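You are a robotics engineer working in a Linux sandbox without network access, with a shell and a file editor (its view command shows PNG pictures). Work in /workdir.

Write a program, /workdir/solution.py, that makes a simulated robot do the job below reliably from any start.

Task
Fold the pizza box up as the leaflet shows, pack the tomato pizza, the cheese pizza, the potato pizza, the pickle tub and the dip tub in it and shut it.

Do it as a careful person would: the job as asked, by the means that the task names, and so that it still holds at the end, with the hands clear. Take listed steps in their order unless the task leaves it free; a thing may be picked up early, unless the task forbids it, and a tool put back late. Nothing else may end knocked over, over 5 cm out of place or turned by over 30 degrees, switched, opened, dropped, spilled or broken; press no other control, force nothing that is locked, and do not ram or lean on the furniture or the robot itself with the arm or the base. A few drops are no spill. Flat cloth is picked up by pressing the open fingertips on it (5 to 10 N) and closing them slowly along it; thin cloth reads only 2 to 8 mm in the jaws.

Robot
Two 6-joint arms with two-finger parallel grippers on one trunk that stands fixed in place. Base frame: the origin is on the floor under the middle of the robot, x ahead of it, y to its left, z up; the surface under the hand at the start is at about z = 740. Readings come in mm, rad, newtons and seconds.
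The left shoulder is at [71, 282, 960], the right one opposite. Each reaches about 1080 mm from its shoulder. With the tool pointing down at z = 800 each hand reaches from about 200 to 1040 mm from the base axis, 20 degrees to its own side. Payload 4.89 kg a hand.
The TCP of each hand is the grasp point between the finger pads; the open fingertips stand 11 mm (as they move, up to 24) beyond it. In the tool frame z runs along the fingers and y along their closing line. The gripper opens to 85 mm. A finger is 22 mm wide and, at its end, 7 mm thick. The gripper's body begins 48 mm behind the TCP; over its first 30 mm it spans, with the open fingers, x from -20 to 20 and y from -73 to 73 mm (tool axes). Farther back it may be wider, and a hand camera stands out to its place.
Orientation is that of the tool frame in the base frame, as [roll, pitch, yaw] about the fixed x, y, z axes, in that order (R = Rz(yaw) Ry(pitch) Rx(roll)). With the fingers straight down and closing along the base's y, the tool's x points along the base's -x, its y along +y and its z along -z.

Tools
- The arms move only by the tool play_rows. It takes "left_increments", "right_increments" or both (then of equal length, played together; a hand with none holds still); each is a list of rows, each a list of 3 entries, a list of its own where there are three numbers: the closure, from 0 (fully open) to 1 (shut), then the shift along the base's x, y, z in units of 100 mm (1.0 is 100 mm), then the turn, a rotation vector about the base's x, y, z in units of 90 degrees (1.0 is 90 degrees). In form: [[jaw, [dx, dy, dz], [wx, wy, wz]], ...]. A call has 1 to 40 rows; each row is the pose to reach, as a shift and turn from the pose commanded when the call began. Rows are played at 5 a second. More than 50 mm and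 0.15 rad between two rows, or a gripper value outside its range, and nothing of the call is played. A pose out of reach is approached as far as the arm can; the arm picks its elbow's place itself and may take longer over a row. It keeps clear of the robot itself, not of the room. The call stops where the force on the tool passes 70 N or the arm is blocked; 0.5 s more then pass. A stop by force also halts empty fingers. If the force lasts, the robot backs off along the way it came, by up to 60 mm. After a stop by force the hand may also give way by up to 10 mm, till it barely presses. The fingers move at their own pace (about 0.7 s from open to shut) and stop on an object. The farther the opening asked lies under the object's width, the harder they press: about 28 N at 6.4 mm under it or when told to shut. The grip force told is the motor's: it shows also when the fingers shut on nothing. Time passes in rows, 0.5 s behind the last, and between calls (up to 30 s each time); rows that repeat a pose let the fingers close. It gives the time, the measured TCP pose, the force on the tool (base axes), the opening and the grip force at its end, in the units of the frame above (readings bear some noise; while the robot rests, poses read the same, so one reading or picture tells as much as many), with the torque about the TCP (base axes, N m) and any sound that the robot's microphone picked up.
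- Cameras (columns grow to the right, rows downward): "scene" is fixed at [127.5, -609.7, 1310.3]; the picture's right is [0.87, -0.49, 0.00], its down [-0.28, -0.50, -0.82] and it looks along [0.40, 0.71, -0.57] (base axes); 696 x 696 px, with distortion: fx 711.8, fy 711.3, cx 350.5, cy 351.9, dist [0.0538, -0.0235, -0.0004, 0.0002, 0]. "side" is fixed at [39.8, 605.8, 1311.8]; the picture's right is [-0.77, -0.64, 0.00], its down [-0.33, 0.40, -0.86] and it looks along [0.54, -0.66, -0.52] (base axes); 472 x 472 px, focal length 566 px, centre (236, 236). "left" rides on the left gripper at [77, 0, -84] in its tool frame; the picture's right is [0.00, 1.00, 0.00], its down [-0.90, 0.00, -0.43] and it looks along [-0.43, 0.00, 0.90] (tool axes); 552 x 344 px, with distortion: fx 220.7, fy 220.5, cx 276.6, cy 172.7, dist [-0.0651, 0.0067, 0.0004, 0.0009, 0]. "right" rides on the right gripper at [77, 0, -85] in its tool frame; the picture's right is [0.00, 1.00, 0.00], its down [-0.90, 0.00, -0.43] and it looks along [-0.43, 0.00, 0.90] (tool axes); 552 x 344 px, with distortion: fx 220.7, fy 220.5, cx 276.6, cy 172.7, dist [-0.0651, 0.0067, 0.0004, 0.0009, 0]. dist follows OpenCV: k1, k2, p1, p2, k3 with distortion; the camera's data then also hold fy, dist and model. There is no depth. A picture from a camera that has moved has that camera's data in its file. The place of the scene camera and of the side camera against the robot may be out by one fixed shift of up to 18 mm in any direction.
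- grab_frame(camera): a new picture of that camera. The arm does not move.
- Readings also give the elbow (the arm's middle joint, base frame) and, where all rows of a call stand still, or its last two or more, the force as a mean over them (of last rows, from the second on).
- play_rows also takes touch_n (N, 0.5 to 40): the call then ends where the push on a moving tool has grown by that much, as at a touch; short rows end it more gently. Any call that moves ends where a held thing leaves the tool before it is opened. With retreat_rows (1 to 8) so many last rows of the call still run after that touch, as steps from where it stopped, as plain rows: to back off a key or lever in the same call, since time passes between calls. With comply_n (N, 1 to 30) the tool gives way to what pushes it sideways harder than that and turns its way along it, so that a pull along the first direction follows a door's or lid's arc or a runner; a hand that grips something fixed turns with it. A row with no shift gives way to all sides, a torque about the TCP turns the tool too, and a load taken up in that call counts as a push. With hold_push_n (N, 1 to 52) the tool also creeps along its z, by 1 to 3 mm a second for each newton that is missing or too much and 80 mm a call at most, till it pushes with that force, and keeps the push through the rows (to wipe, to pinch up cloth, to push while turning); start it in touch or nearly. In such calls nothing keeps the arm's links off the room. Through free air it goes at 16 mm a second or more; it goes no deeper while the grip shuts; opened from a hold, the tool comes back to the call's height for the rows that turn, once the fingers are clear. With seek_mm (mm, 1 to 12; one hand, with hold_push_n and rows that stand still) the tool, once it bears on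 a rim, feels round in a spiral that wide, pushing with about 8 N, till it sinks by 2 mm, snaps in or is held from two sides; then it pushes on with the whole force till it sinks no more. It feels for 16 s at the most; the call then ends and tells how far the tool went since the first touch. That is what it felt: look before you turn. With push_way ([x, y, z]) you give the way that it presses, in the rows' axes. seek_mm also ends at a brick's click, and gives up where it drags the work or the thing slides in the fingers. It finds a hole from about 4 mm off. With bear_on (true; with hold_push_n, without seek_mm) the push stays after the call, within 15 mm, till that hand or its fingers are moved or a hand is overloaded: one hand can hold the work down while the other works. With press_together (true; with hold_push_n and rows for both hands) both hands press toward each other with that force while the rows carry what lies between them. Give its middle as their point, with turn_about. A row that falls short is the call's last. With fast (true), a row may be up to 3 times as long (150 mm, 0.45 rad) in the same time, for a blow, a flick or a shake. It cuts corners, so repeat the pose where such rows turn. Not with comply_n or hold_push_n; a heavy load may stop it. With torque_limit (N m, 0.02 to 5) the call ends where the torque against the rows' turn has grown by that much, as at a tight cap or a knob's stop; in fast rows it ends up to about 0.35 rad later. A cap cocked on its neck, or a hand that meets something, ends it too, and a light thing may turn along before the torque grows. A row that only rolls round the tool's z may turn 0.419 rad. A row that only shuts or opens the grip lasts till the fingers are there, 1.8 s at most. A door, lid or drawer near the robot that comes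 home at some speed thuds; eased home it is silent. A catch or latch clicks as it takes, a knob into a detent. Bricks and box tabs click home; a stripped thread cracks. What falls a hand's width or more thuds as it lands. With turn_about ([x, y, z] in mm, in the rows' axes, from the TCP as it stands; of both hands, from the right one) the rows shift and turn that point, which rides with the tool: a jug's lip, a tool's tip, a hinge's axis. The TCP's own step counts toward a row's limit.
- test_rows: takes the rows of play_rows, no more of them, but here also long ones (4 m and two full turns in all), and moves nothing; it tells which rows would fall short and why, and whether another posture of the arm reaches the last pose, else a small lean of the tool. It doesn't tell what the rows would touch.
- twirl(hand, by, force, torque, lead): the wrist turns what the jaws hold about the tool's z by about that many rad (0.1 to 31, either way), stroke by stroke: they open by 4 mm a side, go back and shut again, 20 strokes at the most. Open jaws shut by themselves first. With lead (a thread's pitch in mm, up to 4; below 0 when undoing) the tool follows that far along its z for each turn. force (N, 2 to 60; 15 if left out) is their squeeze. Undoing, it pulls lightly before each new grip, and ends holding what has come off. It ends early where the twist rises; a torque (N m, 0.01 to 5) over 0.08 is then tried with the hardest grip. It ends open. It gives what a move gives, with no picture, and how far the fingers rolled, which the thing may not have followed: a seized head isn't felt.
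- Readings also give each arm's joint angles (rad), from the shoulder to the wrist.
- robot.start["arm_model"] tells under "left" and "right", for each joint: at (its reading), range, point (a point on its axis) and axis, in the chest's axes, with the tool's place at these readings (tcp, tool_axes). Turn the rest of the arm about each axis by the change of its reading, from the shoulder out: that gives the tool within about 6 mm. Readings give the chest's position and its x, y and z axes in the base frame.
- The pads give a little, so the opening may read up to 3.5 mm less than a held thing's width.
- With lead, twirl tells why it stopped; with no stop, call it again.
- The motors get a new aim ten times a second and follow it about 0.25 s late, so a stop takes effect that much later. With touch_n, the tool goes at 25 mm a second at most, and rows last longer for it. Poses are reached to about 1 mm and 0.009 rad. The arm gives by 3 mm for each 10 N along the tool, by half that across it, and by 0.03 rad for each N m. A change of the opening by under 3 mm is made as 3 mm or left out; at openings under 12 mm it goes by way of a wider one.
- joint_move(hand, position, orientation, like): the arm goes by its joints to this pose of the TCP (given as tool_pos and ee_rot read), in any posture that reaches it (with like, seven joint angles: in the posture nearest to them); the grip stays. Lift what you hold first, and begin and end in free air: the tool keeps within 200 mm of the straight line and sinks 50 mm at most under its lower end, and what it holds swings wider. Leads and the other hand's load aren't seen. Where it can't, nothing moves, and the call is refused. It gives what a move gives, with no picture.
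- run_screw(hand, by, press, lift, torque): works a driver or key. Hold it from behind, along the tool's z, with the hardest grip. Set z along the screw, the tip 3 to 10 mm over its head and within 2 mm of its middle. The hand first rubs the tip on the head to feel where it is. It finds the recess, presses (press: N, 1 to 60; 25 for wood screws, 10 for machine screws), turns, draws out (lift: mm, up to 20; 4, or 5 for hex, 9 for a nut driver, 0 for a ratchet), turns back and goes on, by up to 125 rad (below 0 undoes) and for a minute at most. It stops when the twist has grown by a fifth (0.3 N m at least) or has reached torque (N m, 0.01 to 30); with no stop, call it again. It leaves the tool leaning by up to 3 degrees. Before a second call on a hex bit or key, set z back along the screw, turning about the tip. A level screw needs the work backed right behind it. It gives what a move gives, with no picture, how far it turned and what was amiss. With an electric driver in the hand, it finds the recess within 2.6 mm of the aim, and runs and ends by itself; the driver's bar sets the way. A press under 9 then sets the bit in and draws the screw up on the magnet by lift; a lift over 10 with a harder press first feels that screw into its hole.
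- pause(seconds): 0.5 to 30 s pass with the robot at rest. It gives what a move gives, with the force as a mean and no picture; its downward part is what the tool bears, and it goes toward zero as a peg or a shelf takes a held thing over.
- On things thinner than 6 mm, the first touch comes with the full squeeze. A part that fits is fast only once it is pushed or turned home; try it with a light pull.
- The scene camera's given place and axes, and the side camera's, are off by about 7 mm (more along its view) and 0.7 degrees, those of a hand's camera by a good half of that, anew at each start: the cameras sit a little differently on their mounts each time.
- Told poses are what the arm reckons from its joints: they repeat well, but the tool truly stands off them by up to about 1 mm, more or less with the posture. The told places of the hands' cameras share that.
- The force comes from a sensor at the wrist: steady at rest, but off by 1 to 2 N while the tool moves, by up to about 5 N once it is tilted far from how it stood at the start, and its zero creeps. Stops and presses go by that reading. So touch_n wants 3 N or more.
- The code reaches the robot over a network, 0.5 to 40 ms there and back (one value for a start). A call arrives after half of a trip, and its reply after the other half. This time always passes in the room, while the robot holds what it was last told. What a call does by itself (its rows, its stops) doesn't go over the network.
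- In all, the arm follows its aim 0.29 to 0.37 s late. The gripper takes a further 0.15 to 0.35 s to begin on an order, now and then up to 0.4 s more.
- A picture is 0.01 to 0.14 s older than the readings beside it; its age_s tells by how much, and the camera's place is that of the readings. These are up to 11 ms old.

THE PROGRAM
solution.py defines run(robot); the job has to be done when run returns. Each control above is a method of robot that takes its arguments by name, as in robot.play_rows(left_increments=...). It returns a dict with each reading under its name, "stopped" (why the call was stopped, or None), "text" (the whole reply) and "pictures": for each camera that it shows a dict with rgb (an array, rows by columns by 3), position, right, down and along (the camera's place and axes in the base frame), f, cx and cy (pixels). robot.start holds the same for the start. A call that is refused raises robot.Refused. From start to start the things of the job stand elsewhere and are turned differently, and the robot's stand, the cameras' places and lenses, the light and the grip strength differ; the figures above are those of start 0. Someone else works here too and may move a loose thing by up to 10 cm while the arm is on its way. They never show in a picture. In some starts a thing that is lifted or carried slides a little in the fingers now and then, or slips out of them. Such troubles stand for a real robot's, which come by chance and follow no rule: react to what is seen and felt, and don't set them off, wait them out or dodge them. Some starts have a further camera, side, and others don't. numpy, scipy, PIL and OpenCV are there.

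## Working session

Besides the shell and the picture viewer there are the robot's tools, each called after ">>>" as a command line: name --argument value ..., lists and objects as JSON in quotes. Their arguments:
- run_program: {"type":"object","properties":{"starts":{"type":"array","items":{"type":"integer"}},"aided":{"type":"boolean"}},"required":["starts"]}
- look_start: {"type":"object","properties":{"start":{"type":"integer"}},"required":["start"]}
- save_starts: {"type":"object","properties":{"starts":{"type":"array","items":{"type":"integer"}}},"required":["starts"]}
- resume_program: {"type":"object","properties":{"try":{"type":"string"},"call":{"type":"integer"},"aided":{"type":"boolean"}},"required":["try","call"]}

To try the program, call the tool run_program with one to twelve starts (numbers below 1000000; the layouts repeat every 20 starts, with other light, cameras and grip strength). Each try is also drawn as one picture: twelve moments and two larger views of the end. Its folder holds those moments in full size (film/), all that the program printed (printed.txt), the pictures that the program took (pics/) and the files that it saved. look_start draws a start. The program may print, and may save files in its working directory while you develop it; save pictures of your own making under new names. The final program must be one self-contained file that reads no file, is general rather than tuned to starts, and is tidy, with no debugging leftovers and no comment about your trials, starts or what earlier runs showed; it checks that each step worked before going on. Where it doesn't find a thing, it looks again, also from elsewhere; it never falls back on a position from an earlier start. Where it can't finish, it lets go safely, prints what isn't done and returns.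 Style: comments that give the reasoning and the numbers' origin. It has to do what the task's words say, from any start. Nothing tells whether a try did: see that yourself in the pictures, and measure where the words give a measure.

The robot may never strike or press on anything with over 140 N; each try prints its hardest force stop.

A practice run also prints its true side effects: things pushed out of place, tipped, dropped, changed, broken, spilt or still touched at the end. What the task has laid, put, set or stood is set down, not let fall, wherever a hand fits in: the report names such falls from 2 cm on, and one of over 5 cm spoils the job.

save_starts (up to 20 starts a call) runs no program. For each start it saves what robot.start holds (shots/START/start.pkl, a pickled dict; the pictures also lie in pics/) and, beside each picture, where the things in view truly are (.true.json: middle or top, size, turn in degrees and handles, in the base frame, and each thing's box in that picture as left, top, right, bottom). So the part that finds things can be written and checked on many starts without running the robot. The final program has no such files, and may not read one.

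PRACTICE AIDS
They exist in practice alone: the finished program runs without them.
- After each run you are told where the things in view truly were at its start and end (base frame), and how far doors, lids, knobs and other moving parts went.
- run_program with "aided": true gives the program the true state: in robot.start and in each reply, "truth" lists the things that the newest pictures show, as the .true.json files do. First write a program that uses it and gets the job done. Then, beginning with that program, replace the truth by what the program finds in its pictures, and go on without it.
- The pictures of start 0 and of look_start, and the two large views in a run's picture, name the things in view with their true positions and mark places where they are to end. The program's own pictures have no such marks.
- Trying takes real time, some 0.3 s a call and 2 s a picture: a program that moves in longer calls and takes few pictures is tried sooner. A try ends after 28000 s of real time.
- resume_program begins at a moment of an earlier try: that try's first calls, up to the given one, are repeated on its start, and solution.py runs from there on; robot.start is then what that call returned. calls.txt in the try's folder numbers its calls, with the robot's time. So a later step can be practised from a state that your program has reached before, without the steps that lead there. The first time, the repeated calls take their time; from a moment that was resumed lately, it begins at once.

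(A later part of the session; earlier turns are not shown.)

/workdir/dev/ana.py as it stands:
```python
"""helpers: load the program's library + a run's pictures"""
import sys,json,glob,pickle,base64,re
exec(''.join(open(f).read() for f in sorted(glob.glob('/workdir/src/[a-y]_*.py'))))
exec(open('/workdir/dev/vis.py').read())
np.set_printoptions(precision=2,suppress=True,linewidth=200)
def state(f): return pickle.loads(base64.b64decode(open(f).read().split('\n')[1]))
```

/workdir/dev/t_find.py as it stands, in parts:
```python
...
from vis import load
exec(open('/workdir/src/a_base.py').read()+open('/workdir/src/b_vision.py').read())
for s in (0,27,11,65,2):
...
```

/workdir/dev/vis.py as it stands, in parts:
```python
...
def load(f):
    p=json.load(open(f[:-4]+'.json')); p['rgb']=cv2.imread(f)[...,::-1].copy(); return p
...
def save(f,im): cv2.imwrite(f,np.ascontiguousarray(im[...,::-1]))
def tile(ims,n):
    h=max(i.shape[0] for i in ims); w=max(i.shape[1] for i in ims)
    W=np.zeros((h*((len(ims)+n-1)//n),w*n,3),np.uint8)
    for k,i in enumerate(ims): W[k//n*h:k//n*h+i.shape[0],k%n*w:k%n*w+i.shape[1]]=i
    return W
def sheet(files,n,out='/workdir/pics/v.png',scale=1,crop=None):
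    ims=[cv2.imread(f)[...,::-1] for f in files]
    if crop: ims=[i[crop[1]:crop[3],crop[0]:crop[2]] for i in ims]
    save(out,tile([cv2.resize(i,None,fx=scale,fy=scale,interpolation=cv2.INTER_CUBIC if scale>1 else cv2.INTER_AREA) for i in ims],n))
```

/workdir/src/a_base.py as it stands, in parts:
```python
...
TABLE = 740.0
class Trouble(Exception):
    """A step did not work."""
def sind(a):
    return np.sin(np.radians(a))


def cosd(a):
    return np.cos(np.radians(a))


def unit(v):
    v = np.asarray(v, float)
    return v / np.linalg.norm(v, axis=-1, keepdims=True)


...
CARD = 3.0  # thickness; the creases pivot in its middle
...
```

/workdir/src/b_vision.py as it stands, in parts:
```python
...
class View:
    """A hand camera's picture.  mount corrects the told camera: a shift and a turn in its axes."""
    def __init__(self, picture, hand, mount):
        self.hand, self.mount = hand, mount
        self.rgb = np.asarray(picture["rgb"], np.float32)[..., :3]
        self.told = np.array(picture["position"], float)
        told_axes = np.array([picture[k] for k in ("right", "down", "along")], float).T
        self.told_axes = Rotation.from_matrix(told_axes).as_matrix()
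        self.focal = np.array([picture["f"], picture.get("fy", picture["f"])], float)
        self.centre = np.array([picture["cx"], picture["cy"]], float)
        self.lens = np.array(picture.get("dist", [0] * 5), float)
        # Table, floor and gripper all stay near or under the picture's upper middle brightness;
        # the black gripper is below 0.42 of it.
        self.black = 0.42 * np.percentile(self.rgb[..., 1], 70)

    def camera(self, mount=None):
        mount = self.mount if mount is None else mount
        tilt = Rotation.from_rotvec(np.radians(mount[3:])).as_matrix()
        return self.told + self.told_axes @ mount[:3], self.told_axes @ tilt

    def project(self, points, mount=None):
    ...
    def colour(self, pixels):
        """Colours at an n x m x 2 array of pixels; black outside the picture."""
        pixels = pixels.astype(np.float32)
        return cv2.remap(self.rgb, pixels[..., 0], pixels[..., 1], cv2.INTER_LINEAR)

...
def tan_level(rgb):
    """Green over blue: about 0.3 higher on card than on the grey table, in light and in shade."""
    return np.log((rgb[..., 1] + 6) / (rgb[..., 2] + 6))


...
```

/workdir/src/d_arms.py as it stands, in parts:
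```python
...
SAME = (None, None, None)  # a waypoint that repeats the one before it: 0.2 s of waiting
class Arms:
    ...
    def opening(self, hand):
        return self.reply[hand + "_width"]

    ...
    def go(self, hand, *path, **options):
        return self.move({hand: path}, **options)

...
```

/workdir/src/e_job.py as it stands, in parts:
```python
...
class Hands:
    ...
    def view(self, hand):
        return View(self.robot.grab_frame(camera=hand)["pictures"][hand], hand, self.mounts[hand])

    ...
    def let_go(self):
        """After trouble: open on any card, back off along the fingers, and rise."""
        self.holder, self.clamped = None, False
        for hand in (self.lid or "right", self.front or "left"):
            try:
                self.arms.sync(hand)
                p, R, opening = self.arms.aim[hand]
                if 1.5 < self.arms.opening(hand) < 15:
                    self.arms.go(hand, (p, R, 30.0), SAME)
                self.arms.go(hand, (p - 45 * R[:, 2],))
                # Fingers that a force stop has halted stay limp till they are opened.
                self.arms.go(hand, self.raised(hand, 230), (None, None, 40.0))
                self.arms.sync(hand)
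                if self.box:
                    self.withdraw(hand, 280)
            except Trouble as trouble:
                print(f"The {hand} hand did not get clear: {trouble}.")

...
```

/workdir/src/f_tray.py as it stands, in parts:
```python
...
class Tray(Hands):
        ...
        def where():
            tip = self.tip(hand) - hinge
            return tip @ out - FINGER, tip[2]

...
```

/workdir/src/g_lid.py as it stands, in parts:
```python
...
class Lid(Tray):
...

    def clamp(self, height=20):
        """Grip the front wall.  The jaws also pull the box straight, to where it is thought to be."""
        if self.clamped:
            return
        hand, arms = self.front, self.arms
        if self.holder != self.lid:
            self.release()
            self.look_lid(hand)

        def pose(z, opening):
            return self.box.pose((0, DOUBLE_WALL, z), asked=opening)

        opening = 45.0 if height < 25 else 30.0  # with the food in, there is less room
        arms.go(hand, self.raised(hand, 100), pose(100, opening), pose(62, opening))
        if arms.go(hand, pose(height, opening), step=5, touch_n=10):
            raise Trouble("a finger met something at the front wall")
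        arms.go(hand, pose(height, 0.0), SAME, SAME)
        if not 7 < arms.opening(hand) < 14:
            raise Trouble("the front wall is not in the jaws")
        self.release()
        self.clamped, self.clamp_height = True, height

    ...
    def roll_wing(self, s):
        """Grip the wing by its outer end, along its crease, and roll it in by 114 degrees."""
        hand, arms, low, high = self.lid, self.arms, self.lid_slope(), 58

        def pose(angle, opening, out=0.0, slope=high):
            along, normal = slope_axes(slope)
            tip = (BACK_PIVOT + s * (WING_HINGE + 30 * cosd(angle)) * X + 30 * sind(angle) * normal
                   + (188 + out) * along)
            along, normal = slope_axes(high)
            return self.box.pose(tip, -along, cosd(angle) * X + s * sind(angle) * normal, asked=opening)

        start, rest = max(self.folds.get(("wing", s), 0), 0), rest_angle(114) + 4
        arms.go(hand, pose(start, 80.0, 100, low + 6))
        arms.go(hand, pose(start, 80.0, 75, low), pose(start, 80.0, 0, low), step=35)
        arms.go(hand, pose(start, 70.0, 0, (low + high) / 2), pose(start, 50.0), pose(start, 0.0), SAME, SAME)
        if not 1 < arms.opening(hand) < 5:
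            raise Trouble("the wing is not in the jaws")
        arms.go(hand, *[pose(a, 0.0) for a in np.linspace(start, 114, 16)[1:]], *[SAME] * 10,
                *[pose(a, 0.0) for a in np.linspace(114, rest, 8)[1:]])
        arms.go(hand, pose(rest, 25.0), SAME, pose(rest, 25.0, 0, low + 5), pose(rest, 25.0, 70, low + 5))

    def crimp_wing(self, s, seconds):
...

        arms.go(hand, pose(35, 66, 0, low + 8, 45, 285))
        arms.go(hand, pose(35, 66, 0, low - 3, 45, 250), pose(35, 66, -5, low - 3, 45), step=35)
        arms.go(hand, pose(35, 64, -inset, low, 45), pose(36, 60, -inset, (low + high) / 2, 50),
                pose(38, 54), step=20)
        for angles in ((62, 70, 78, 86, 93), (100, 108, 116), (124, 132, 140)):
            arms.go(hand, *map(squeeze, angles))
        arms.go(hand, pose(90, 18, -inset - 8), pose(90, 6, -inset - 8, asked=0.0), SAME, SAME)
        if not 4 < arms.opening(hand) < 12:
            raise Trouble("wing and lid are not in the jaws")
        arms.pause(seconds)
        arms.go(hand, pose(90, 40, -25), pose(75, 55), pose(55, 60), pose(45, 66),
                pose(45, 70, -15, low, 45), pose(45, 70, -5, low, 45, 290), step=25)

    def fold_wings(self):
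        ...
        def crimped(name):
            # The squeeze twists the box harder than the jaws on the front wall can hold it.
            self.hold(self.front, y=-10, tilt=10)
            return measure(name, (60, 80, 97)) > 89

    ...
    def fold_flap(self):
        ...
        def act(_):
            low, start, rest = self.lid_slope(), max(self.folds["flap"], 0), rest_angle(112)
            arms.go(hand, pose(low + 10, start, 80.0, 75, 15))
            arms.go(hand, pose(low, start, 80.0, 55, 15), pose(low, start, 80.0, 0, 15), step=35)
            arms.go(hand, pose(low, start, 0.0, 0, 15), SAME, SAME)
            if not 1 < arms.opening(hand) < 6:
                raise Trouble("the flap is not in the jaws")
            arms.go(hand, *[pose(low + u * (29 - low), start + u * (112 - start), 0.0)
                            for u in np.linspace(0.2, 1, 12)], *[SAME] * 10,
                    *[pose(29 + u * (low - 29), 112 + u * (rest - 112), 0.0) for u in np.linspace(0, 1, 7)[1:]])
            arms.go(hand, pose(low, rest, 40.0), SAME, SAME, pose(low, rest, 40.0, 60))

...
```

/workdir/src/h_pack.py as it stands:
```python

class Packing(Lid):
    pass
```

View /workdir/pics/v.png

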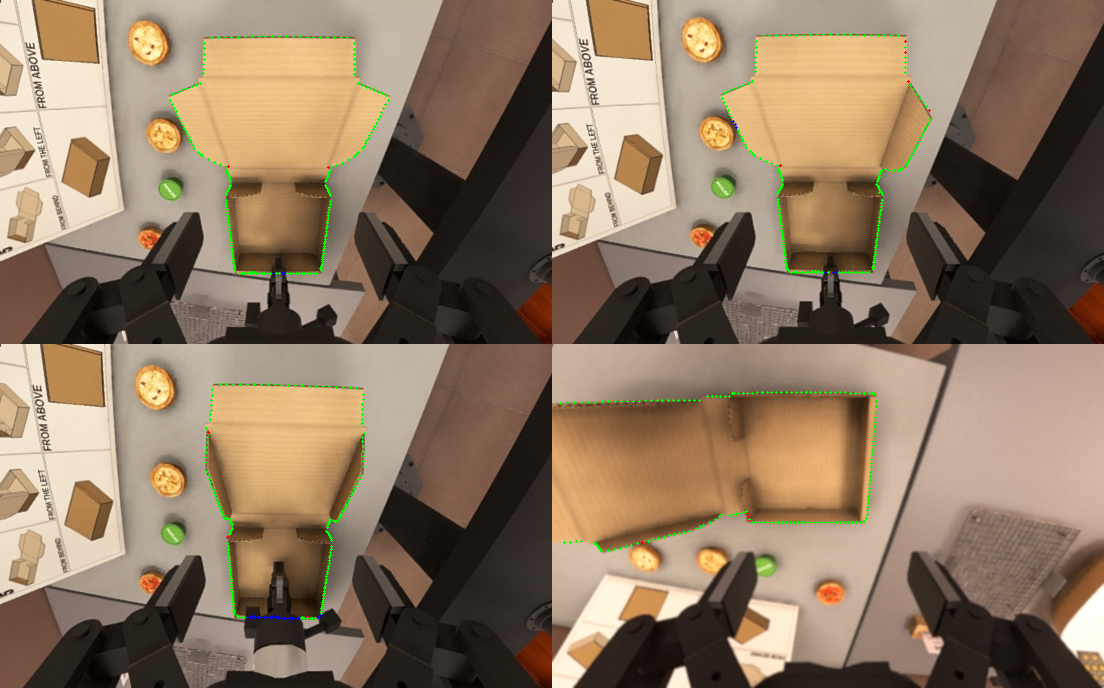

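```bash
cd /workdir && python - <<'E'
p='src/g_lid.py'; s=open(p).read()
s=s.replace('''        if not 1 < arms.opening(hand) < 5:
            raise Trouble("the wing is not in the jaws")
''','''        self.check_jaws(hand, CARD, "the wing")
''').replace('''        if not 4 < arms.opening(hand) < 12:
            raise Trouble("wing and lid are not in the jaws")
''','''        self.check_jaws(hand, 2 * CARD, "wing and lid")
''').replace('''            if not 1 < arms.opening(hand) < 6:
                raise Trouble("the flap is not in the jaws")
''','''            self.check_jaws(hand, CARD, "the flap")
''').replace('''        if not 7 < arms.opening(hand) < 14:
            raise Trouble("the front wall is not in the jaws")
''','''        self.check_jaws(hand, 10, "the front wall")
''').replace('''    def clamp(self''','''    def check_jaws(self, hand, thickness, what):
        """The opening may read up to 3.5 mm short, so one card can only be told from too much."""
        if not -4 < self.arms.opening(hand) - thickness < 5:
            raise Trouble(f"the jaws do not hold {what}")

    def clamp(self''').replace("97)) > 89","97)) > 87")
open(p,'w').write(s)
p='src/e_job.py'; s=open(p).read()
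s=s.replace('''        self.holder, self.clamped = None, False
        for hand''','''        holder, self.holder, self.clamped = self.holder, None, False
        for hand''').replace("if 1.5 < self.arms.opening(hand) < 15:\n                    self.arms.go(hand, (p, R, 30.0), SAME)","if hand != holder and self.arms.opening(hand) < 15:\n                    self.arms.go(hand, (p, R, self.arms.opening(hand) + 15), SAME, SAME)")
open(p,'w').write(s)
E
cat dev/r_items.py; python - <<'E'
import json
L=json.load(open('/workdir/runs/046_start57/log.json'))
print(type(L),len(L)); 
for e in L[:3]: print(str(e)[:700])
E
ls runs/046_start57/pics | grep png | tr '\n' ' '
```

```text
import json,time
def run(robot):
    j=Hands(robot); a=j.arms; T={}; grab=robot.grab_frame; log=[]
    def view(h,tag=''):
        r=grab(camera=h); log.append((tag,h,{t['name']:t.get('centre') for t in r['truth']}))
        for t in r['truth']: T[t['name']]=t
        return View(r['pictures'][h],h,j.mounts[h])
    j.view=view; t=time.process_time()
    j.survey(); print(np.round(j.box.place,1),T['pizza box']['centre'],T['pizza box']['yaw'],round(time.process_time()-t,1),a.reply['t'])
    a.move({h:[(np.array([600,60+side_of(h)*220,1000.]),DOWN,85.)] for h in HANDS})
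    for h in HANDS: view(h,'search')
    for n in ('tomato pizza','cheese pizza','potato pizza','pickle tub','dip tub'):
        if n not in T: print('no',n); continue
        c=T[n]['centre']; h='left' if c[1]>0 else 'right'; o=other(h)
        a.go(o,(np.array([520,side_of(o)*400,1000.]),DOWN))
        P=lambda z:(np.array([c[0],c[1],TABLE+z+reach(85)]),DOWN,85.)
        a.go(h,(a.aim[h][0]*[1,1,0]+Z*940,),P(190),P(110)); view(h,n+' 110')
        if T[n]['centre']!=c: print('moved',n,c,T[n]['centre']); c=T[n]['centre']; a.go(h,P(110)); view(h,n+' 110')
        a.go(h,P(40)); view(h,n+' 40')
        if T[n]['centre']!=c: print('moved late',n,c,T[n]['centre'])
    a.go(h,P(190))
    json.dump({'log':log,'mounts':{h:list(m) for h,m in j.mounts.items()},'box':list(j.box.place)},open('log.json','w'))
<class 'dict'> 3
000_left.png 000_right.png 000_scene.png 000_side.png 002_left.png 003_right.png 006_left.png 007_right.png 009_left.png 010_right.png 013_left.png 014_right.png 016_left.png 017_right.png 021_left.png 023_left.png 027_right.png 029_right.png 033_right.png 035_right.png 039_left.png 041_left.png 045_right.png 047_right.png Traceback (most recent call last):
  File "<stdin>", line 4, in <module>
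KeyError: slice(None, 3, None)
```

```bash
cd /workdir && cat > dev/t_items.py <<'E'
exec(open('/workdir/dev/ana.py').read())
RUNS=['045_start27','046_start57','046_start79','046_start65','046_start11']
NAMES=('tomato pizza','cheese pizza','potato pizza','pickle tub','dip tub')
def data(run):
    d=json.load(open(f'/workdir/runs/{run}/log.json')); fs=[f for f in sorted(glob.glob(f'/workdir/runs/{run}/pics/*.png')) if '/000_' not in f]
    assert len(fs)==len(d['log']),(len(fs),len(d['log']))
    return [(tag,View(load(f),h,np.array(d['mounts'][h])),T,f) for (tag,h,T),f in zip(d['log'],fs)],d
def patch(v,c,z,half=40,res=1.):
    g=np.arange(-half,half+1e-6,res); G=np.stack(np.broadcast_arrays(c[0]-g[:,None],c[1]-g[None,:],float(z)),-1)
    return v.colour(v.project(G))
E
python - <<'E'
exec(open('/workdir/dev/t_items.py').read())
rows=[]
for run in RUNS:
    D,d=data(run); row=[]
    for suffix in (' 110',):
        for n in NAMES:
            for tag,v,T,f in D:
                if tag==n+suffix and n in T: p=patch(v,T[n],760,40,.6)
            row.append(p.astype(np.uint8))
    for n in NAMES[:3]+NAMES[4:]:
        c=[patch(v,T[n],760,40,.6) for tag,v,T,f in D if tag=='search' and n in T]
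        row.append(c[0].astype(np.uint8) if c else row[0]*0)
    rows+=row
save('pics/v.png',tile(rows,9))
E
```

```text
(no output)
```

View /workdir/pics/v.png

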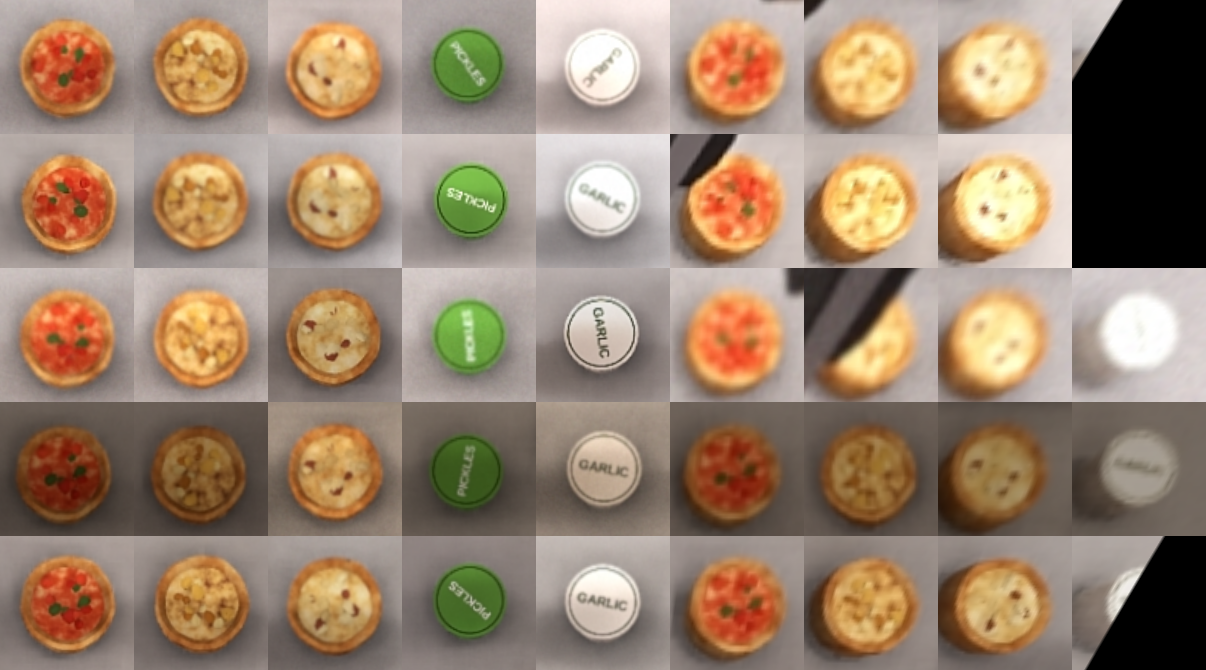

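```bash
cd /workdir && python - <<'E'
exec(open('/workdir/dev/t_items.py').read())
fs=[]
for run in RUNS[:3]+RUNS[4:]:
    D,d=data(run); fs+=[f for tag,v,T,f in D if tag=='search']
sheet(fs,2)
E
```

```text
(no output)
```

View /workdir/pics/v.png

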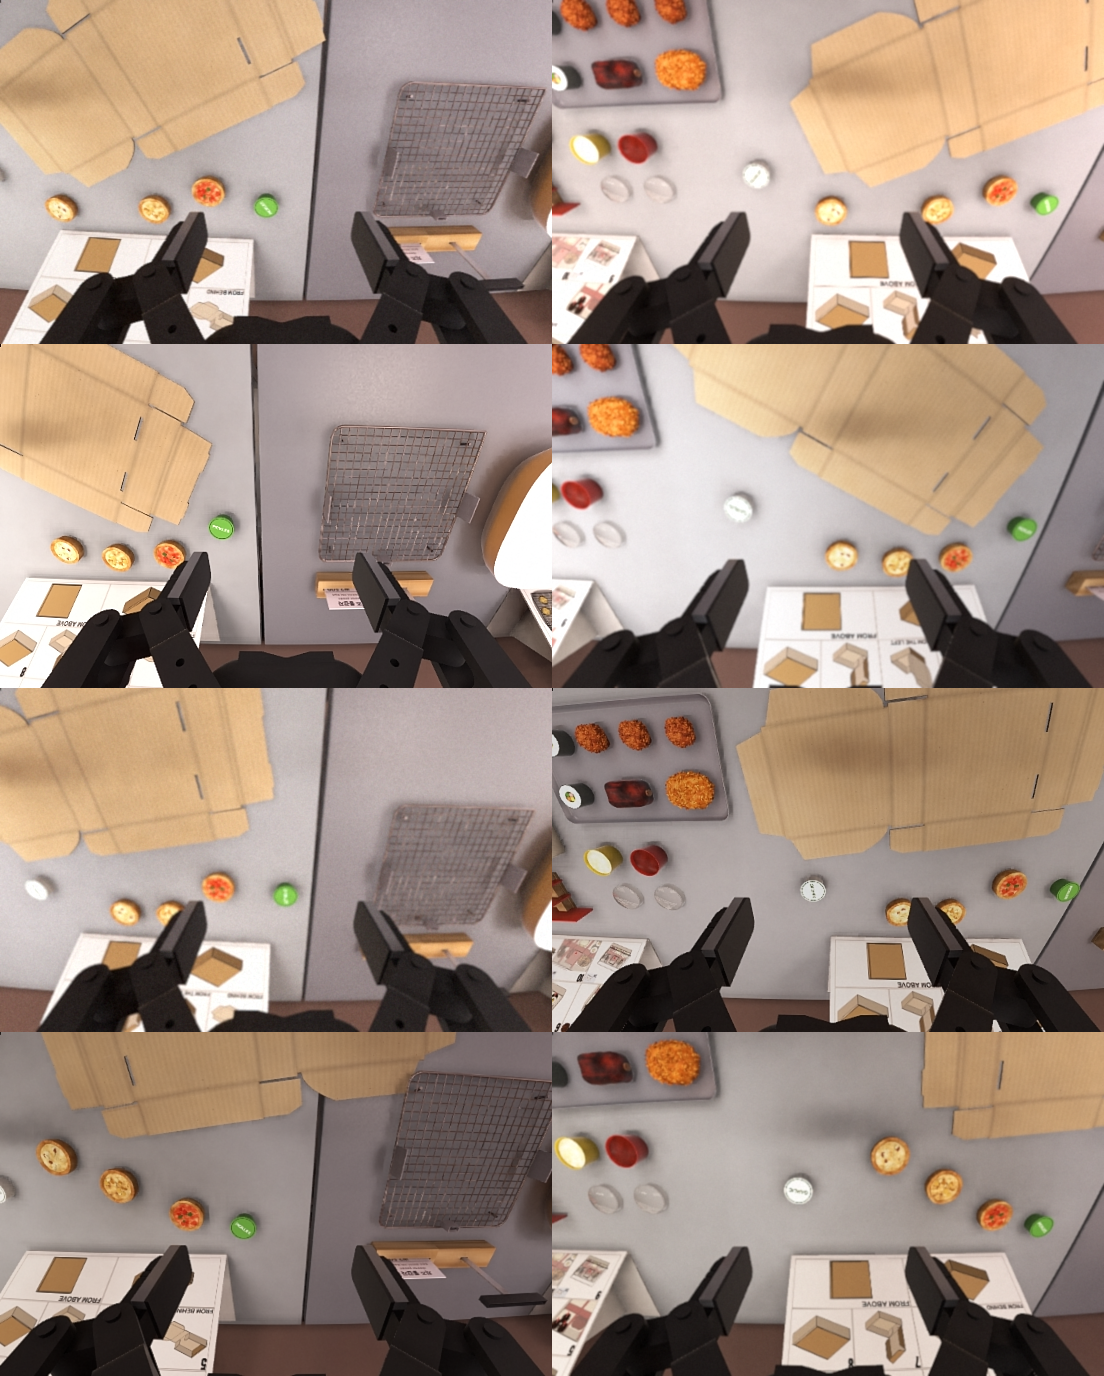

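```bash
cd /workdir && cat > src/c_food.py <<'E'

# ------------------------------------------------------------------ seeing the food

# All five are round.  kind: radius, height, and the mix of log red, green and blue that is high on
# it (crust is orange, the pickle lid green, the dip lid white), with its least step at the rim.
KINDS = {
    "pizza": (29.0, 20.0, (1, 0, -1), 0.25),
    "pickle tub": (22.0, 21.0, (-1, 2, -1), 0.4),
    "dip tub": (22.0, 21.0, (0, 0, 1), 0.05),
}
RAYS = np.array([(cosd(a), sind(a), 0) for a in range(0, 360, 10)])


class Disc:
    """The round top of a thing of this kind, fitted near `centre` and named by its colours."""

    def __init__(self, view, kind, centre):
        self.view, self.kind, self.centre = view, kind, np.array(centre, float)
        self.radius, self.name = KINDS[kind][0], None
        self.roundness = self.step = self.specks = 0.0
        if all(self.fit_rim(span) for span in (9, 6, 4)):
            self.name = self.judge()

    def rings(self, radii):
        """Log colours on circles round the centre, as rays by radii, and which rays are in sight."""
        pixels = self.view.project(self.centre + RAYS[:, None] * np.reshape(radii, (-1, 1)))
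        rgb = self.view.colour(pixels)
        return np.log(rgb + 6), np.all(rgb.max(-1) > 0.8 * self.view.black, 1)

    def fit_rim(self, span):
        radius, _, mix, least = KINDS[self.kind]
        radii = radius + np.arange(-span - 3, span + 3.1, 0.5)
        colours, in_sight = self.rings(radii)
        level = np.lib.stride_tricks.sliding_window_view(colours @ mix, 5, axis=1).mean(-1)
        fall = level[:, :-8] - level[:, 8:]
        rim, step = radii[6:-6][fall.argmax(1)], fall.max(1)
        # Toward the camera the thing's side is seen, and the top's rim is no outline.
        toward = unit((self.view.camera()[0] - self.centre) * [1, 1, 0])
        use = in_sight & (RAYS @ toward < 0.55)
        if use.sum() < 12:
            return False

        def misses(v):
            return rim[use] - radius - v[2] - RAYS[use, :2] @ v[:2]

        v = least_squares(lambda v: np.r_[misses(v), v[2]], np.zeros(3), loss="cauchy", f_scale=span / 4).x
        self.centre[:2] += v[:2]
        self.radius, self.step = radius + v[2], np.median(step[use])
        self.roundness = np.mean((np.abs(misses(v)) < 1.8) & (step[use] > least))
        return self.roundness > 0.4

    def judge(self):
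        radius = KINDS[self.kind][0]
        around, in_sight = self.rings(radius + np.array([9, 12, 15]))
        if self.roundness < 0.7 or abs(self.radius - radius) > 3.2 or not in_sight.any():
            return None
        ground = np.median(around[in_sight], (0, 1))
        middle, rim = (self.rings(radius * np.array(share))[0] - ground
                       for share in (np.linspace(0.1, 0.64, 10), (0.84, 0.9)))
        self.f = {}
        for k, c in (("m", middle), ("r", rim)):
            self.f[k] = np.array([np.median(c[..., 0] - c[..., 1]), np.median(c[..., 1] - c[..., 2]), np.median(c[..., 1])])
        a = middle[..., 0] - middle[..., 1]; b = middle[..., 1] - middle[..., 2]; g = middle[..., 1]
        self.f["x"] = np.array([np.percentile(a, 98.5) - np.median(a), np.percentile(b, 80) - np.percentile(b, 20), np.percentile(g,70) - np.percentile(g, 3),
             np.percentile((self.rings(radius + np.array([3, 5]))[0] - ground)[..., 1], 25)])
        return self.kind


def find_food(view, kind, around, span, floor=TABLE):
    """The things of this kind that stand on `floor` within `span` of `around`, in x and in y."""
    radius, height, mix, least = KINDS[kind]
    cell = 2.0
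    steps = np.arange(-span - 50, span + 50.1, cell)
    grid = np.stack(np.meshgrid(around[0] + steps, around[1] + steps, [floor + height], indexing="ij"), -1)[:, :, 0]
    rgb = view.colour(view.project(grid))
    in_sight = np.float32(rgb.max(-1) > 0.8 * view.black)
    level = np.float32(np.log(rgb + 6) @ mix) * in_sight
    offset = np.hypot(*np.meshgrid(*[np.arange(-24, 25) * cell] * 2))
    means = []
    for mask in (offset < radius - 2, (offset > radius + 4) & (offset < radius + 14)):
        total, share = (cv2.filter2D(image, -1, np.float32(mask / mask.sum())) for image in (level, in_sight))
        means.append(np.where(share > 0.5, total / np.maximum(share, 0.5), np.nan))
    score = np.nan_to_num(means[0] - means[1])
    peaks = np.argwhere((score == cv2.dilate(score, np.ones((21, 21)))) & (score > least))
    peaks = sorted(map(tuple, peaks), key=lambda peak: -score[peak])[:30]
    discs = [Disc(view, kind, grid[peak]) for peak in peaks]
    return [disc for disc in discs if disc.name and np.abs(disc.centre - around)[:2].max() < span]
E
python - <<'E'
exec(open('/workdir/dev/t_items.py').read())
import time; t=time.time()
G={}
for run in RUNS:
    D,d=data(run); TT={}
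    for tag,v,T,f in D:
        for k,c in T.items():
            if c: TT.setdefault(k,c)
    for tag,v,T,f in D:
        if not tag: continue
        lev='far' if tag=='search' else tag.split()[-1]
        TT.update({k:c for k,c in T.items() if c})
        for kind in KINDS:
            for o in find_food(v,kind,np.array([700,0,0]),520):
                n,e=min(((k,np.hypot(*(o.centre[:2]-c[:2]))) for k,c in TT.items() if 'box' not in k),key=lambda q:q[1])
                if e>14: n='-'
                own=lev!='far' and tag.startswith(n)
                G.setdefault((kind,n,lev if own or lev=='far' else 'side'),[]).append(np.r_[o.centre[:2]-TT[n][:2] if n!='-' else o.centre[:2],o.radius,o.roundness,o.step,o.f['m'],o.f['r'],o.f['x']])
print(time.time()-t)
print('dx dy R round step | mid a b v | rim a b v | speck bspread dark outer')
for k in sorted(G):
    A=np.array(G[k]); F=lambda v:' '.join('%.0f'%x if i<3 else '%.2f'%x for i,x in enumerate(v)).replace('0.','.')
    if k[2] in('far','110','40') or k[1] not in NAMES: print(k,len(A),'\n   ',F(A.min(0)),' // ',F(A.max(0)))
E
```

```text
48.980584383010864
dx dy R round step | mid a b v | rim a b v | speck bspread dark outer
('dip tub', '-', 'far') 2 
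    937 73 22 .76 .25 -.07 .00 .17 -.07 .01 .15 .01 .00 .01 -.12  //  1040 271 25 .81 .31 -.01 .01 .32 -.01 .01 .32 .01 .01 .11 -.10
('dip tub', '-', 'side') 1 
    844 83 25 .80 .65 -.26 -.07 .72 -.21 -.07 .65 .14 .01 1.65 -.18  //  844 83 25 .80 .65 -.26 -.07 .72 -.21 -.07 .65 .14 .01 1.65 -.18
('dip tub', 'cheese pizza', 'far') 1 
    -2 -3 22 .80 .21 -.08 .40 .47 -.09 .34 .49 .13 .14 .18 .21  //  -2 -3 22 .80 .21 -.08 .40 .47 -.09 .34 .49 .13 .14 .18 .21
('dip tub', 'dip tub', '110') 4 
    -1 -1 21 .76 .16 -.06 .02 .19 -.04 .03 .11 .02 .03 .36 -.46  //  0 0 23 .88 .35 .02 .04 .33 .02 .04 .29 .08 .07 .77 -.36
('dip tub', 'dip tub', '40') 2 
    -4 -1 21 .76 .28 .02 .04 .16 .02 .03 .03 .02 .03 .58 -.43  //  -3 0 21 .84 .28 .04 .06 .16 .04 .05 .10 .02 .03 .66 -.37
('dip tub', 'dip tub', 'far') 3 
    -4 1 22 .72 .13 -.04 -.01 .23 -.04 .01 .22 .01 .02 .04 -.23  //  2 1 22 1.00 .24 -.04 .01 .40 -.03 .01 .30 .01 .05 .29 -.07
('dip tub', 'potato pizza', 'far') 9 
    -4 -1 22 .80 .30 -.08 .17 .20 -.05 .22 .19 .07 .09 .16 -.94  //  -2 6 22 1.00 .62 .10 .40 .50 .12 .41 .45 .27 .12 .45 -.03
('pickle tub', 'pickle tub', '110') 5 
    -1 -1 22 1.00 1.05 -.46 .81 -.09 -.47 .84 -.26 .27 .47 .17 -.36  //  1 2 22 1.00 1.29 -.44 .87 .09 -.44 .95 -.12 .33 .58 .30 -.26
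('pickle tub', 'pickle tub', '40') 5 
    -1 -1 22 1.00 1.13 -.44 .81 -.31 -.45 .86 -.40 .31 .50 .13 -.55  //  2 2 22 1.00 1.30 -.40 .90 -.12 -.41 .97 -.24 .34 .62 .26 -.40
('pickle tub', 'pickle tub', 'far') 10 
    -1 -2 21 .88 .60 -.42 .57 .13 -.44 .64 -.03 .14 .42 .10 -.38  //  2 2 22 1.00 .97 -.31 .76 .31 -.35 .81 .14 .30 .51 .16 -.29
('pizza', '-', 'side') 2 
    636 -202 29 .71 .37 .12 .25 -.56 .10 .24 -.70 .02 .02 1.77 -3.12  //  927 -80 29 .75 .51 .25 .42 -.08 .23 .36 -.09 .02 .12 3.05 -1.80
('pizza', 'cheese pizza', '110') 5 
    -3 -0 28 1.00 .67 .22 .56 -.04 .33 .59 -.22 .16 .19 .40 -.37  //  0 2 28 1.00 .82 .24 .61 .13 .38 .64 -.09 .23 .25 .56 -.26
('pizza', 'cheese pizza', '40') 5 
    -3 -0 28 1.00 .82 .26 .54 -.21 .36 .60 -.30 .17 .17 .49 -.44  //  0 1 28 1.00 .94 .29 .62 -.04 .38 .66 -.14 .19 .27 .58 -.34
('pizza', 'cheese pizza', 'far') 9 
    -3 -4 28 .76 .32 .01 .44 .16 .17 .42 -.15 .09 .15 .18 -.74  //  -1 3 29 1.00 .60 .21 .61 .32 .34 .59 .13 .25 .26 1.91 -.25
('pizza', 'potato pizza', '110') 5 
    -2 0 28 1.00 .70 .11 .41 .03 .35 .59 -.33 .21 .13 .47 -.41  //  0 1 28 1.00 .86 .15 .43 .21 .38 .65 -.11 .43 .17 .75 -.31
('pizza', 'potato pizza', '40') 5 
    -2 0 28 1.00 .85 .14 .41 -.22 .38 .63 -.41 .26 .13 .55 -.53  //  0 1 28 1.00 .98 .17 .43 .10 .40 .65 -.21 .46 .16 .88 -.36
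('pizza', 'potato pizza', 'far') 8 
    -4 -1 28 .92 .33 -.06 .21 .22 .17 .41 -.11 .07 .09 .17 -1.12  //  -1 5 29 1.00 .67 .11 .41 .38 .34 .59 .07 .26 .13 1.49 -.26
('pizza', 'small croquette', 'far') 2 
    -5 -9 26 .75 1.01 .41 1.00 -.10 .35 .80 -.15 .14 .16 .30 -.16  //  1 -7 28 .84 1.05 .48 1.02 -.07 .46 .94 -.09 .17 .27 .35 -.09
('pizza', 'tomato pizza', '110') 5 
    -2 -1 28 1.00 .68 .79 .54 -.76 .34 .57 -.22 .50 .14 .63 -.33  //  -0 2 28 1.00 .78 .85 .65 -.62 .38 .62 -.14 .59 .23 .76 -.28
('pizza', 'tomato pizza', '40') 5 
    -3 -1 28 1.00 .85 .82 .46 -.93 .36 .58 -.29 .49 .15 .64 -.41  //  -0 3 28 1.00 .93 .89 .61 -.83 .39 .65 -.19 .61 .24 .80 -.37
('pizza', 'tomato pizza', 'far') 10 
    -4 -4 26 .72 .41 .57 .50 -.56 .26 .46 -.13 .40 .11 .42 -.81  //  2 4 29 .92 .58 .76 .62 -.36 .37 .55 -.03 .54 .24 .66 -.32
```

```bash
cd /workdir && python - <<'E'
p='src/c_food.py'; s=open(p).read()
s=s.replace('''# All five are round.  kind: radius, height, and the mix of log red, green and blue that is high on
# it (crust is orange, the pickle lid green, the dip lid white), with its least step at the rim.
KINDS = {
    "pizza": (29.0, 20.0, (1, 0, -1), 0.25),''','''# All five are round.  kind: the rim's radius and height, the mix of log red, green and blue that is
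# high on it (crust is orange, the pickle lid green, the dip lid white), and its least step there.
KINDS = {
    "pizza": (28.3, 16.5, (1, 0, -1), 0.2),''')
s=s.replace("self.roundness = self.step = self.specks = 0.0","self.roundness = 0.0")
s=s.replace('''        level = np.lib.stride_tricks.sliding_window_view(colours @ mix, 5, axis=1).mean(-1)
''','''        # Closing the profile wipes out thin dark lines, such as the ring printed on a tub's lid.
        level = cv2.morphologyEx(np.float32(colours @ mix), cv2.MORPH_CLOSE, np.ones((1, 7)))
        level = np.lib.stride_tricks.sliding_window_view(level, 5, axis=1).mean(-1)
''').replace("self.radius, self.step = radius + v[2], np.median(step[use])","self.radius = radius + v[2]")
a=s.index('    def judge'); b=s.index('def find_food')
s=s[:a]+'''    def judge(self):
        """The thing's name, or None: other food and the leaflet's drawings are roundish too."""
        radius = KINDS[self.kind][0]
        if self.roundness < 0.65 or abs(self.radius - radius) > 3:
            return None
        middle, rim = (np.median(self.rings(radius * np.array(shares))[0], (0, 1))
                       for shares in (np.linspace(0.1, 0.64, 10), (0.86, 0.92)))
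        red, yellow = -np.diff(middle)
        crust_red, crust_yellow = -np.diff(rim)
        self.f = np.array([red, yellow - self.view.cast, red - crust_red, yellow - crust_yellow, middle[1]-rim[1], 0])
        if self.kind == "pickle tub":
            return self.kind if red < -0.15 and yellow > 0.3 else None
        if self.kind == "dip tub":
            around, in_sight = self.rings(radius + np.array([6, 10, 14]))
            lighter = middle[2] - np.percentile(around[in_sight, :, 2], 85) if in_sight.any() else 0
            self.f[-1] = lighter
            return self.kind if abs(yellow - self.view.cast) < 0.13 and lighter > 0.03 else None
        # Against the crust, tomato is 0.3 to 0.5 redder; the other two are 0.1 to 0.25 less red,
        # cheese about as yellow, potato 0.2 less so.
        if crust_yellow - self.view.cast < 0.3 or -0.05 < red - crust_red < 0.18:
            return None
        if red > crust_red:
            return "tomato pizza"
        return "cheese pizza" if crust_yellow - yellow < 0.12 else "potato pizza"


'''+s[b:]
open(p,'w').write(s)
p='src/b_vision.py'; s=open(p).read()
s=s.replace('''        self.black = 0.42 * np.percentile(self.rgb[..., 1], 70)
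''','''        self.black = 0.42 * np.percentile(self.rgb[..., 1], 70)
        # The least tan things in sight are grey or white, and so tell the camera's colour cast.
        self.cast = np.percentile(tan_level(self.rgb)[self.rgb[..., 1] > 1.5 * self.black], 25)
''')
open(p,'w').write(s)
E
cat > dev/t_items2.py <<'E'
exec(open('/workdir/dev/t_items.py').read())
G={}
for run in RUNS:
    D,d=data(run); TT={}
    for tag,v,T,f in D:
        for k,c in T.items():
            if c: TT.setdefault(k,c)
    for tag,v,T,f in D:
        lev='far' if tag in('search','') else tag.split()[-1]
        TT.update({k:c for k,c in T.items() if c})
        for kind in KINDS:
            for o in find_food(v,kind,np.array([700,0,0]),520):
                n,e=min(((k,np.hypot(*(o.centre[:2]-c[:2]))) for k,c in TT.items() if 'box' not in k),key=lambda q:q[1])
                if e>14: n='-'
                own=lev!='far' and tag.startswith(n)
                G.setdefault((o.name,n,lev if own or lev=='far' else 'side'),[]).append(np.r_[o.centre[:2]-TT[n][:2] if n!='-' else o.centre[:2],o.radius,o.roundness,o.f])
for k in sorted(G):
    A=np.array(G[k]); F=lambda v:' '.join('%.1f'%x if i<3 else '%.2f'%x for i,x in enumerate(v)).replace('0.','.')
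    print(k[0][:6],'OK' if k[0]==k[1] else k[1],k[2],len(A),'  ',F(A.min(0)),' // ',F(A.max(0)))
E
python dev/t_items2.py
```

```text
cheese OK 110 5    -1.2 -.4 28.4 1.00 .28 .62 -.17 -.02 .12 .00  //  2.1 1.6 28.8 1.00 .36 .68 -.10 -.00 .33 .00
cheese OK 40 5    -.7 -.2 28.7 1.00 .30 .58 -.14 -.04 .07 .00  //  2.4 1.4 29.0 1.00 .40 .72 -.09 -.01 .17 .00
cheese OK far 25    -2.1 -2.0 28.2 .72 .02 .41 -.18 -.11 .13 .00  //  3.0 2.7 29.7 1.00 .34 .69 -.05 .12 .30 .00
cheese OK side 15    -1.3 -1.1 28.7 .90 .20 .53 -.20 -.10 .20 .00  //  3.0 2.7 29.8 1.00 .36 .68 -.12 .00 .34 .00
cheese potato pizza far 2    .8 .3 28.6 .88 .08 .33 -.18 -.10 .28 .00  //  2.1 .7 29.0 .96 .18 .39 -.16 -.02 .32 .00
cheese potato pizza side 1    1.1 -.0 29.3 1.00 .22 .43 -.25 -.08 .52 .00  //  1.1 -.0 29.3 1.00 .22 .43 -.25 -.08 .52 .00
dip tu - far 3    422.6 -39.3 21.9 .67 .03 -.02 -.07 -.07 .10 .04  //  849.9 -8.4 23.8 .75 .09 .01 -.01 -.01 .28 .10
dip tu - side 1    844.0 86.5 22.0 .67 .06 .01 -.05 .00 .07 .18  //  844.0 86.5 22.0 .67 .06 .01 -.05 .00 .07 .18
dip tu OK 110 5    -.2 -.7 22.0 .68 .01 .03 -.04 -.01 .09 .07  //  1.2 1.1 22.4 1.00 .12 .05 .05 .00 .18 .12
dip tu OK far 25    -2.7 -2.6 21.9 .68 -.01 -.04 -.04 -.05 .01 .11  //  2.2 2.4 22.9 1.00 .06 .03 .00 -.00 .26 .43
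dip tu OK side 11    -.7 -1.2 22.0 .88 .00 -.02 -.02 -.05 .04 .05  //  1.7 1.2 22.9 1.00 .08 .02 .02 -.02 .22 .44
pickle OK 110 5    -1.5 -1.2 21.5 1.00 -.39 .81 -.03 -.09 .18 .00  //  1.2 1.6 21.7 1.00 -.35 .86 .05 .06 .32 .00
pickle OK 40 5    -1.5 -1.4 21.5 1.00 -.36 .82 -.03 -.11 .17 .00  //  2.2 1.7 21.7 1.00 -.33 .91 .02 .02 .24 .00
pickle OK far 31    -3.0 -7.5 19.1 .72 -.39 .50 -.04 -.17 .15 .00  //  3.9 1.8 21.9 1.00 -.20 .85 .08 .06 .56 .00
pickle OK side 19    -1.4 -1.3 21.6 .95 -.40 .65 -.09 -.07 .17 .00  //  3.0 1.5 22.0 1.00 -.29 .89 .04 .11 .31 .00
potato cheese pizza far 2    .7 -1.3 28.8 .92 .03 .46 -.21 -.14 .20 .00  //  1.1 -1.0 29.4 1.00 .05 .46 -.19 -.13 .22 .00
potato cheese pizza side 4    -.2 -2.5 28.5 .88 .07 .46 -.22 -.16 .11 .00  //  .9 1.0 28.9 1.00 .30 .51 -.09 -.13 .25 .00
potato OK 110 5    -.1 .1 28.5 1.00 .17 .42 -.27 -.25 .31 .00  //  1.9 .8 28.9 1.00 .26 .43 -.20 -.18 .39 .00
potato OK 40 5    -.1 .0 28.6 1.00 .23 .43 -.25 -.24 .25 .00  //  2.9 1.3 28.9 1.00 .28 .46 -.22 -.17 .36 .00
potato OK far 20    -2.6 -2.1 28.5 .68 .00 .15 -.34 -.41 .18 .00  //  1.9 2.8 3.7 1.00 .21 .44 -.16 -.13 .69 .00
potato OK side 15    -.2 -2.6 28.6 .96 .00 .03 -.30 -.60 -.03 .00  //  2.8 3.6 29.3 1.00 .34 .42 -.23 -.22 .48 .00
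tomato OK 110 5    -.9 -1.0 28.4 1.00 .84 .59 .41 -.04 -.51 .00  //  1.6 2.4 28.7 1.00 .99 .72 .49 .04 -.43 .00
tomato OK 40 5    -.8 -.9 28.6 1.00 .87 .51 .40 -.11 -.61 .00  //  2.0 2.6 28.9 1.00 1.02 .70 .50 -.03 -.50 .00
tomato OK far 30    -3.6 -3.4 25.6 .68 .60 .51 .18 -.05 -.48 .00  //  3.8 2.9 29.6 1.00 .95 .75 .49 .13 -.18 .00
tomato OK side 23    -1.2 -1.4 28.4 .85 .55 .30 .25 -.27 -.81 .00  //  5.1 4.9 29.2 1.00 .95 .70 .47 .14 -.23 .00
```

```bash
cd /workdir && python - <<'E'
p='src/c_food.py'; s=open(p).read()
a=s.index('class Disc'); b=s.index('def find_food')
s=s[:a]+'''class Disc:
    """The round top of a thing of this kind, fitted near `centre` and named by its colours."""

    def __init__(self, view, kind, centre):
        self.view, self.kind, self.name = view, kind, None
        # White on light grey is faint, so the dark ring printed on the dip's lid is tried first.
        for printed in (True, False) if kind == "dip tub" else (False,):
            self.centre = np.array(centre, float)
            if all(self.fit_circle(span, printed) > need for span, need in ((9, 0.35), (6, 0.45), (4, 0.7))):
                self.name = self.judge(printed)
                break

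    def rings(self, radii):
        """Log colours on circles round the centre, as rays by radii, and which rays are in sight."""
        pixels = self.view.project(self.centre + RAYS[:, None] * np.reshape(radii, (-1, 1)))
        rgb = self.view.colour(pixels)
        return np.log(rgb + 6), np.all(rgb.max(-1) > 0.7 * self.view.black, 1)

    def fit_circle(self, span, printed):
        """Move the centre to fit the rim, or the printed ring; returns the share of rays that agree."""
        radius, _, mix, least = KINDS[self.kind]
        radius -= 2.6 * printed
        radii = radius + np.arange(-span - 3, span + 3.1, 0.5)
        colours, use = self.rings(radii)
        level = np.float32(colours @ mix)
        filled = cv2.morphologyEx(level, cv2.MORPH_CLOSE, np.ones((1, 9)))  # without thin dark lines
        if printed:
            strength = (filled - level)[:, 6:-6]
        else:
            filled = np.lib.stride_tricks.sliding_window_view(filled, 5, axis=1).mean(-1)
            strength = filled[:, :-8] - filled[:, 8:]
            # Toward the camera the thing's side is seen, and the top's rim is no outline.
            use &= RAYS @ unit((self.view.camera()[0] - self.centre) * [1, 1, 0]) < 0.55
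        if use.sum() < 12:
            return 0.0
        found, strength = radii[6:-6][strength[use].argmax(1)], strength[use].max(1)

        def misses(v):
            return found - radius - v[2] - RAYS[use, :2] @ v[:2]

        v = least_squares(lambda v: np.r_[misses(v), v[2]], np.zeros(3), loss="cauchy", f_scale=span / 4).x
        self.centre[:2] += v[:2]
        self.radius = radius+v[2]; self.printed=printed
        self.roundness = np.mean((np.abs(misses(v)) < (1.1 if printed else 1.8)) & (strength > least))
        return self.roundness * (abs(v[2]) < 0.6 * span)

    def judge(self, printed):
        """The thing's name, or None: other food and the leaflet's drawings are roundish too."""
        radius = KINDS[self.kind][0]
        middle, rim = (np.median(self.rings(radius * np.array(shares))[0], (0, 1))
                       for shares in (np.linspace(0.1, 0.64, 10), (0.86, 0.92)))
        red, yellow = -np.diff(middle)
        crust_red, crust_yellow = -np.diff(rim)
        self.f = np.array([red, yellow - self.view.cast, red - crust_red, yellow - crust_yellow, printed, 0])
        if self.kind == "pickle tub":
            return self.kind if red < -0.15 and yellow > 0.3 else None
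        if self.kind == "dip tub":
            around = self.rings(radius + np.array([6, 10, 14]))[0][..., 2]
            stands_out = printed or middle[2] > np.percentile(around, 85) + 0.05
            return self.kind if stands_out and abs(yellow - self.view.cast) < 0.15 else None
        # Against the crust, tomato is 0.3 to 0.5 redder; the other two are 0.1 to 0.25 less red,
        # cheese about as yellow, potato 0.2 less so.
        if crust_yellow - self.view.cast < 0.3 or -0.05 < red - crust_red < 0.18:
            return None
        if red > crust_red:
            return "tomato pizza"
        return "cheese pizza" if crust_yellow - yellow < 0.12 else "potato pizza"


'''+s[b:]
s=s.replace('''    discs = [Disc(view, kind, grid[peak]) for peak in peaks]
''','''    # In the hand's shadow the contrast may give no peak, so the expected place is tried as well.
    discs = [Disc(view, kind, seed) for seed in [(*around[:2], floor + height), *(grid[peak] for peak in peaks)]]
''')
open(p,'w').write(s)
E
sed -i 's/find_food(v,kind,np.array(\[700,0,0\]),520)/(find_food(v,kind,np.array([700,0,0]),520) if lev=="far" else find_food(v,kind,np.array(TT[tag.rsplit(" ",1)[0]])+[4,-3,0],130)[:1])/' dev/t_items2.py; python dev/t_items2.py | grep -v "side\|cheese\|tomato"
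```

```text
dip tu - far 3    216.7 -39.7 23.1 .77 .09 -.02 -.04 -.06 .00 .00  //  1149.0 -134.8 23.9 .94 .36 .14 .01 -.02 .00 .00
dip tu OK 110 5    -.3 -.6 19.6 .94 .01 .02 -.02 -.02 1.00 .00  //  1.4 1.2 19.8 1.00 .12 .05 .03 .01 1.00 .00
dip tu OK 40 5    -.1 -.3 19.4 1.00 .05 .04 .01 -.04 1.00 .00  //  1.3 1.4 19.9 1.00 .15 .07 .02 -.01 1.00 .00
dip tu OK far 23    -2.6 -2.5 19.7 .72 -.01 -.04 -.04 -.05 .00 .00  //  2.2 2.5 22.8 1.00 .06 .03 .00 -.00 1.00 .00
pickle OK 110 5    -1.5 -1.2 21.5 1.00 -.39 .81 -.02 -.09 .00 .00  //  1.2 1.7 21.5 1.00 -.35 .86 .05 .05 .00 .00
pickle OK 40 5    -1.4 -1.4 21.6 1.00 -.36 .82 -.03 -.13 .00 .00  //  2.1 1.7 21.8 1.00 -.33 .90 .02 .03 .00 .00
pickle OK far 31    -1.5 -3.2 2.6 .72 -.39 .50 -.04 -.17 .00 .00  //  3.9 1.9 23.5 1.00 -.20 .85 .08 .06 .00 .00
potato OK 110 5    -.2 .1 28.5 1.00 .17 .42 -.26 -.25 .00 .00  //  1.9 .8 28.9 1.00 .26 .43 -.20 -.19 .00 .00
potato OK 40 5    -.0 .0 28.6 1.00 .23 .42 -.25 -.24 .00 .00  //  2.9 1.3 28.9 1.00 .28 .46 -.22 -.16 .00 .00
potato OK far 19    -3.4 -2.1 27.0 .71 .00 .15 -.35 -.41 .00 .00  //  2.0 2.0 29.8 1.00 .21 .44 -.16 -.13 .00 .00
```

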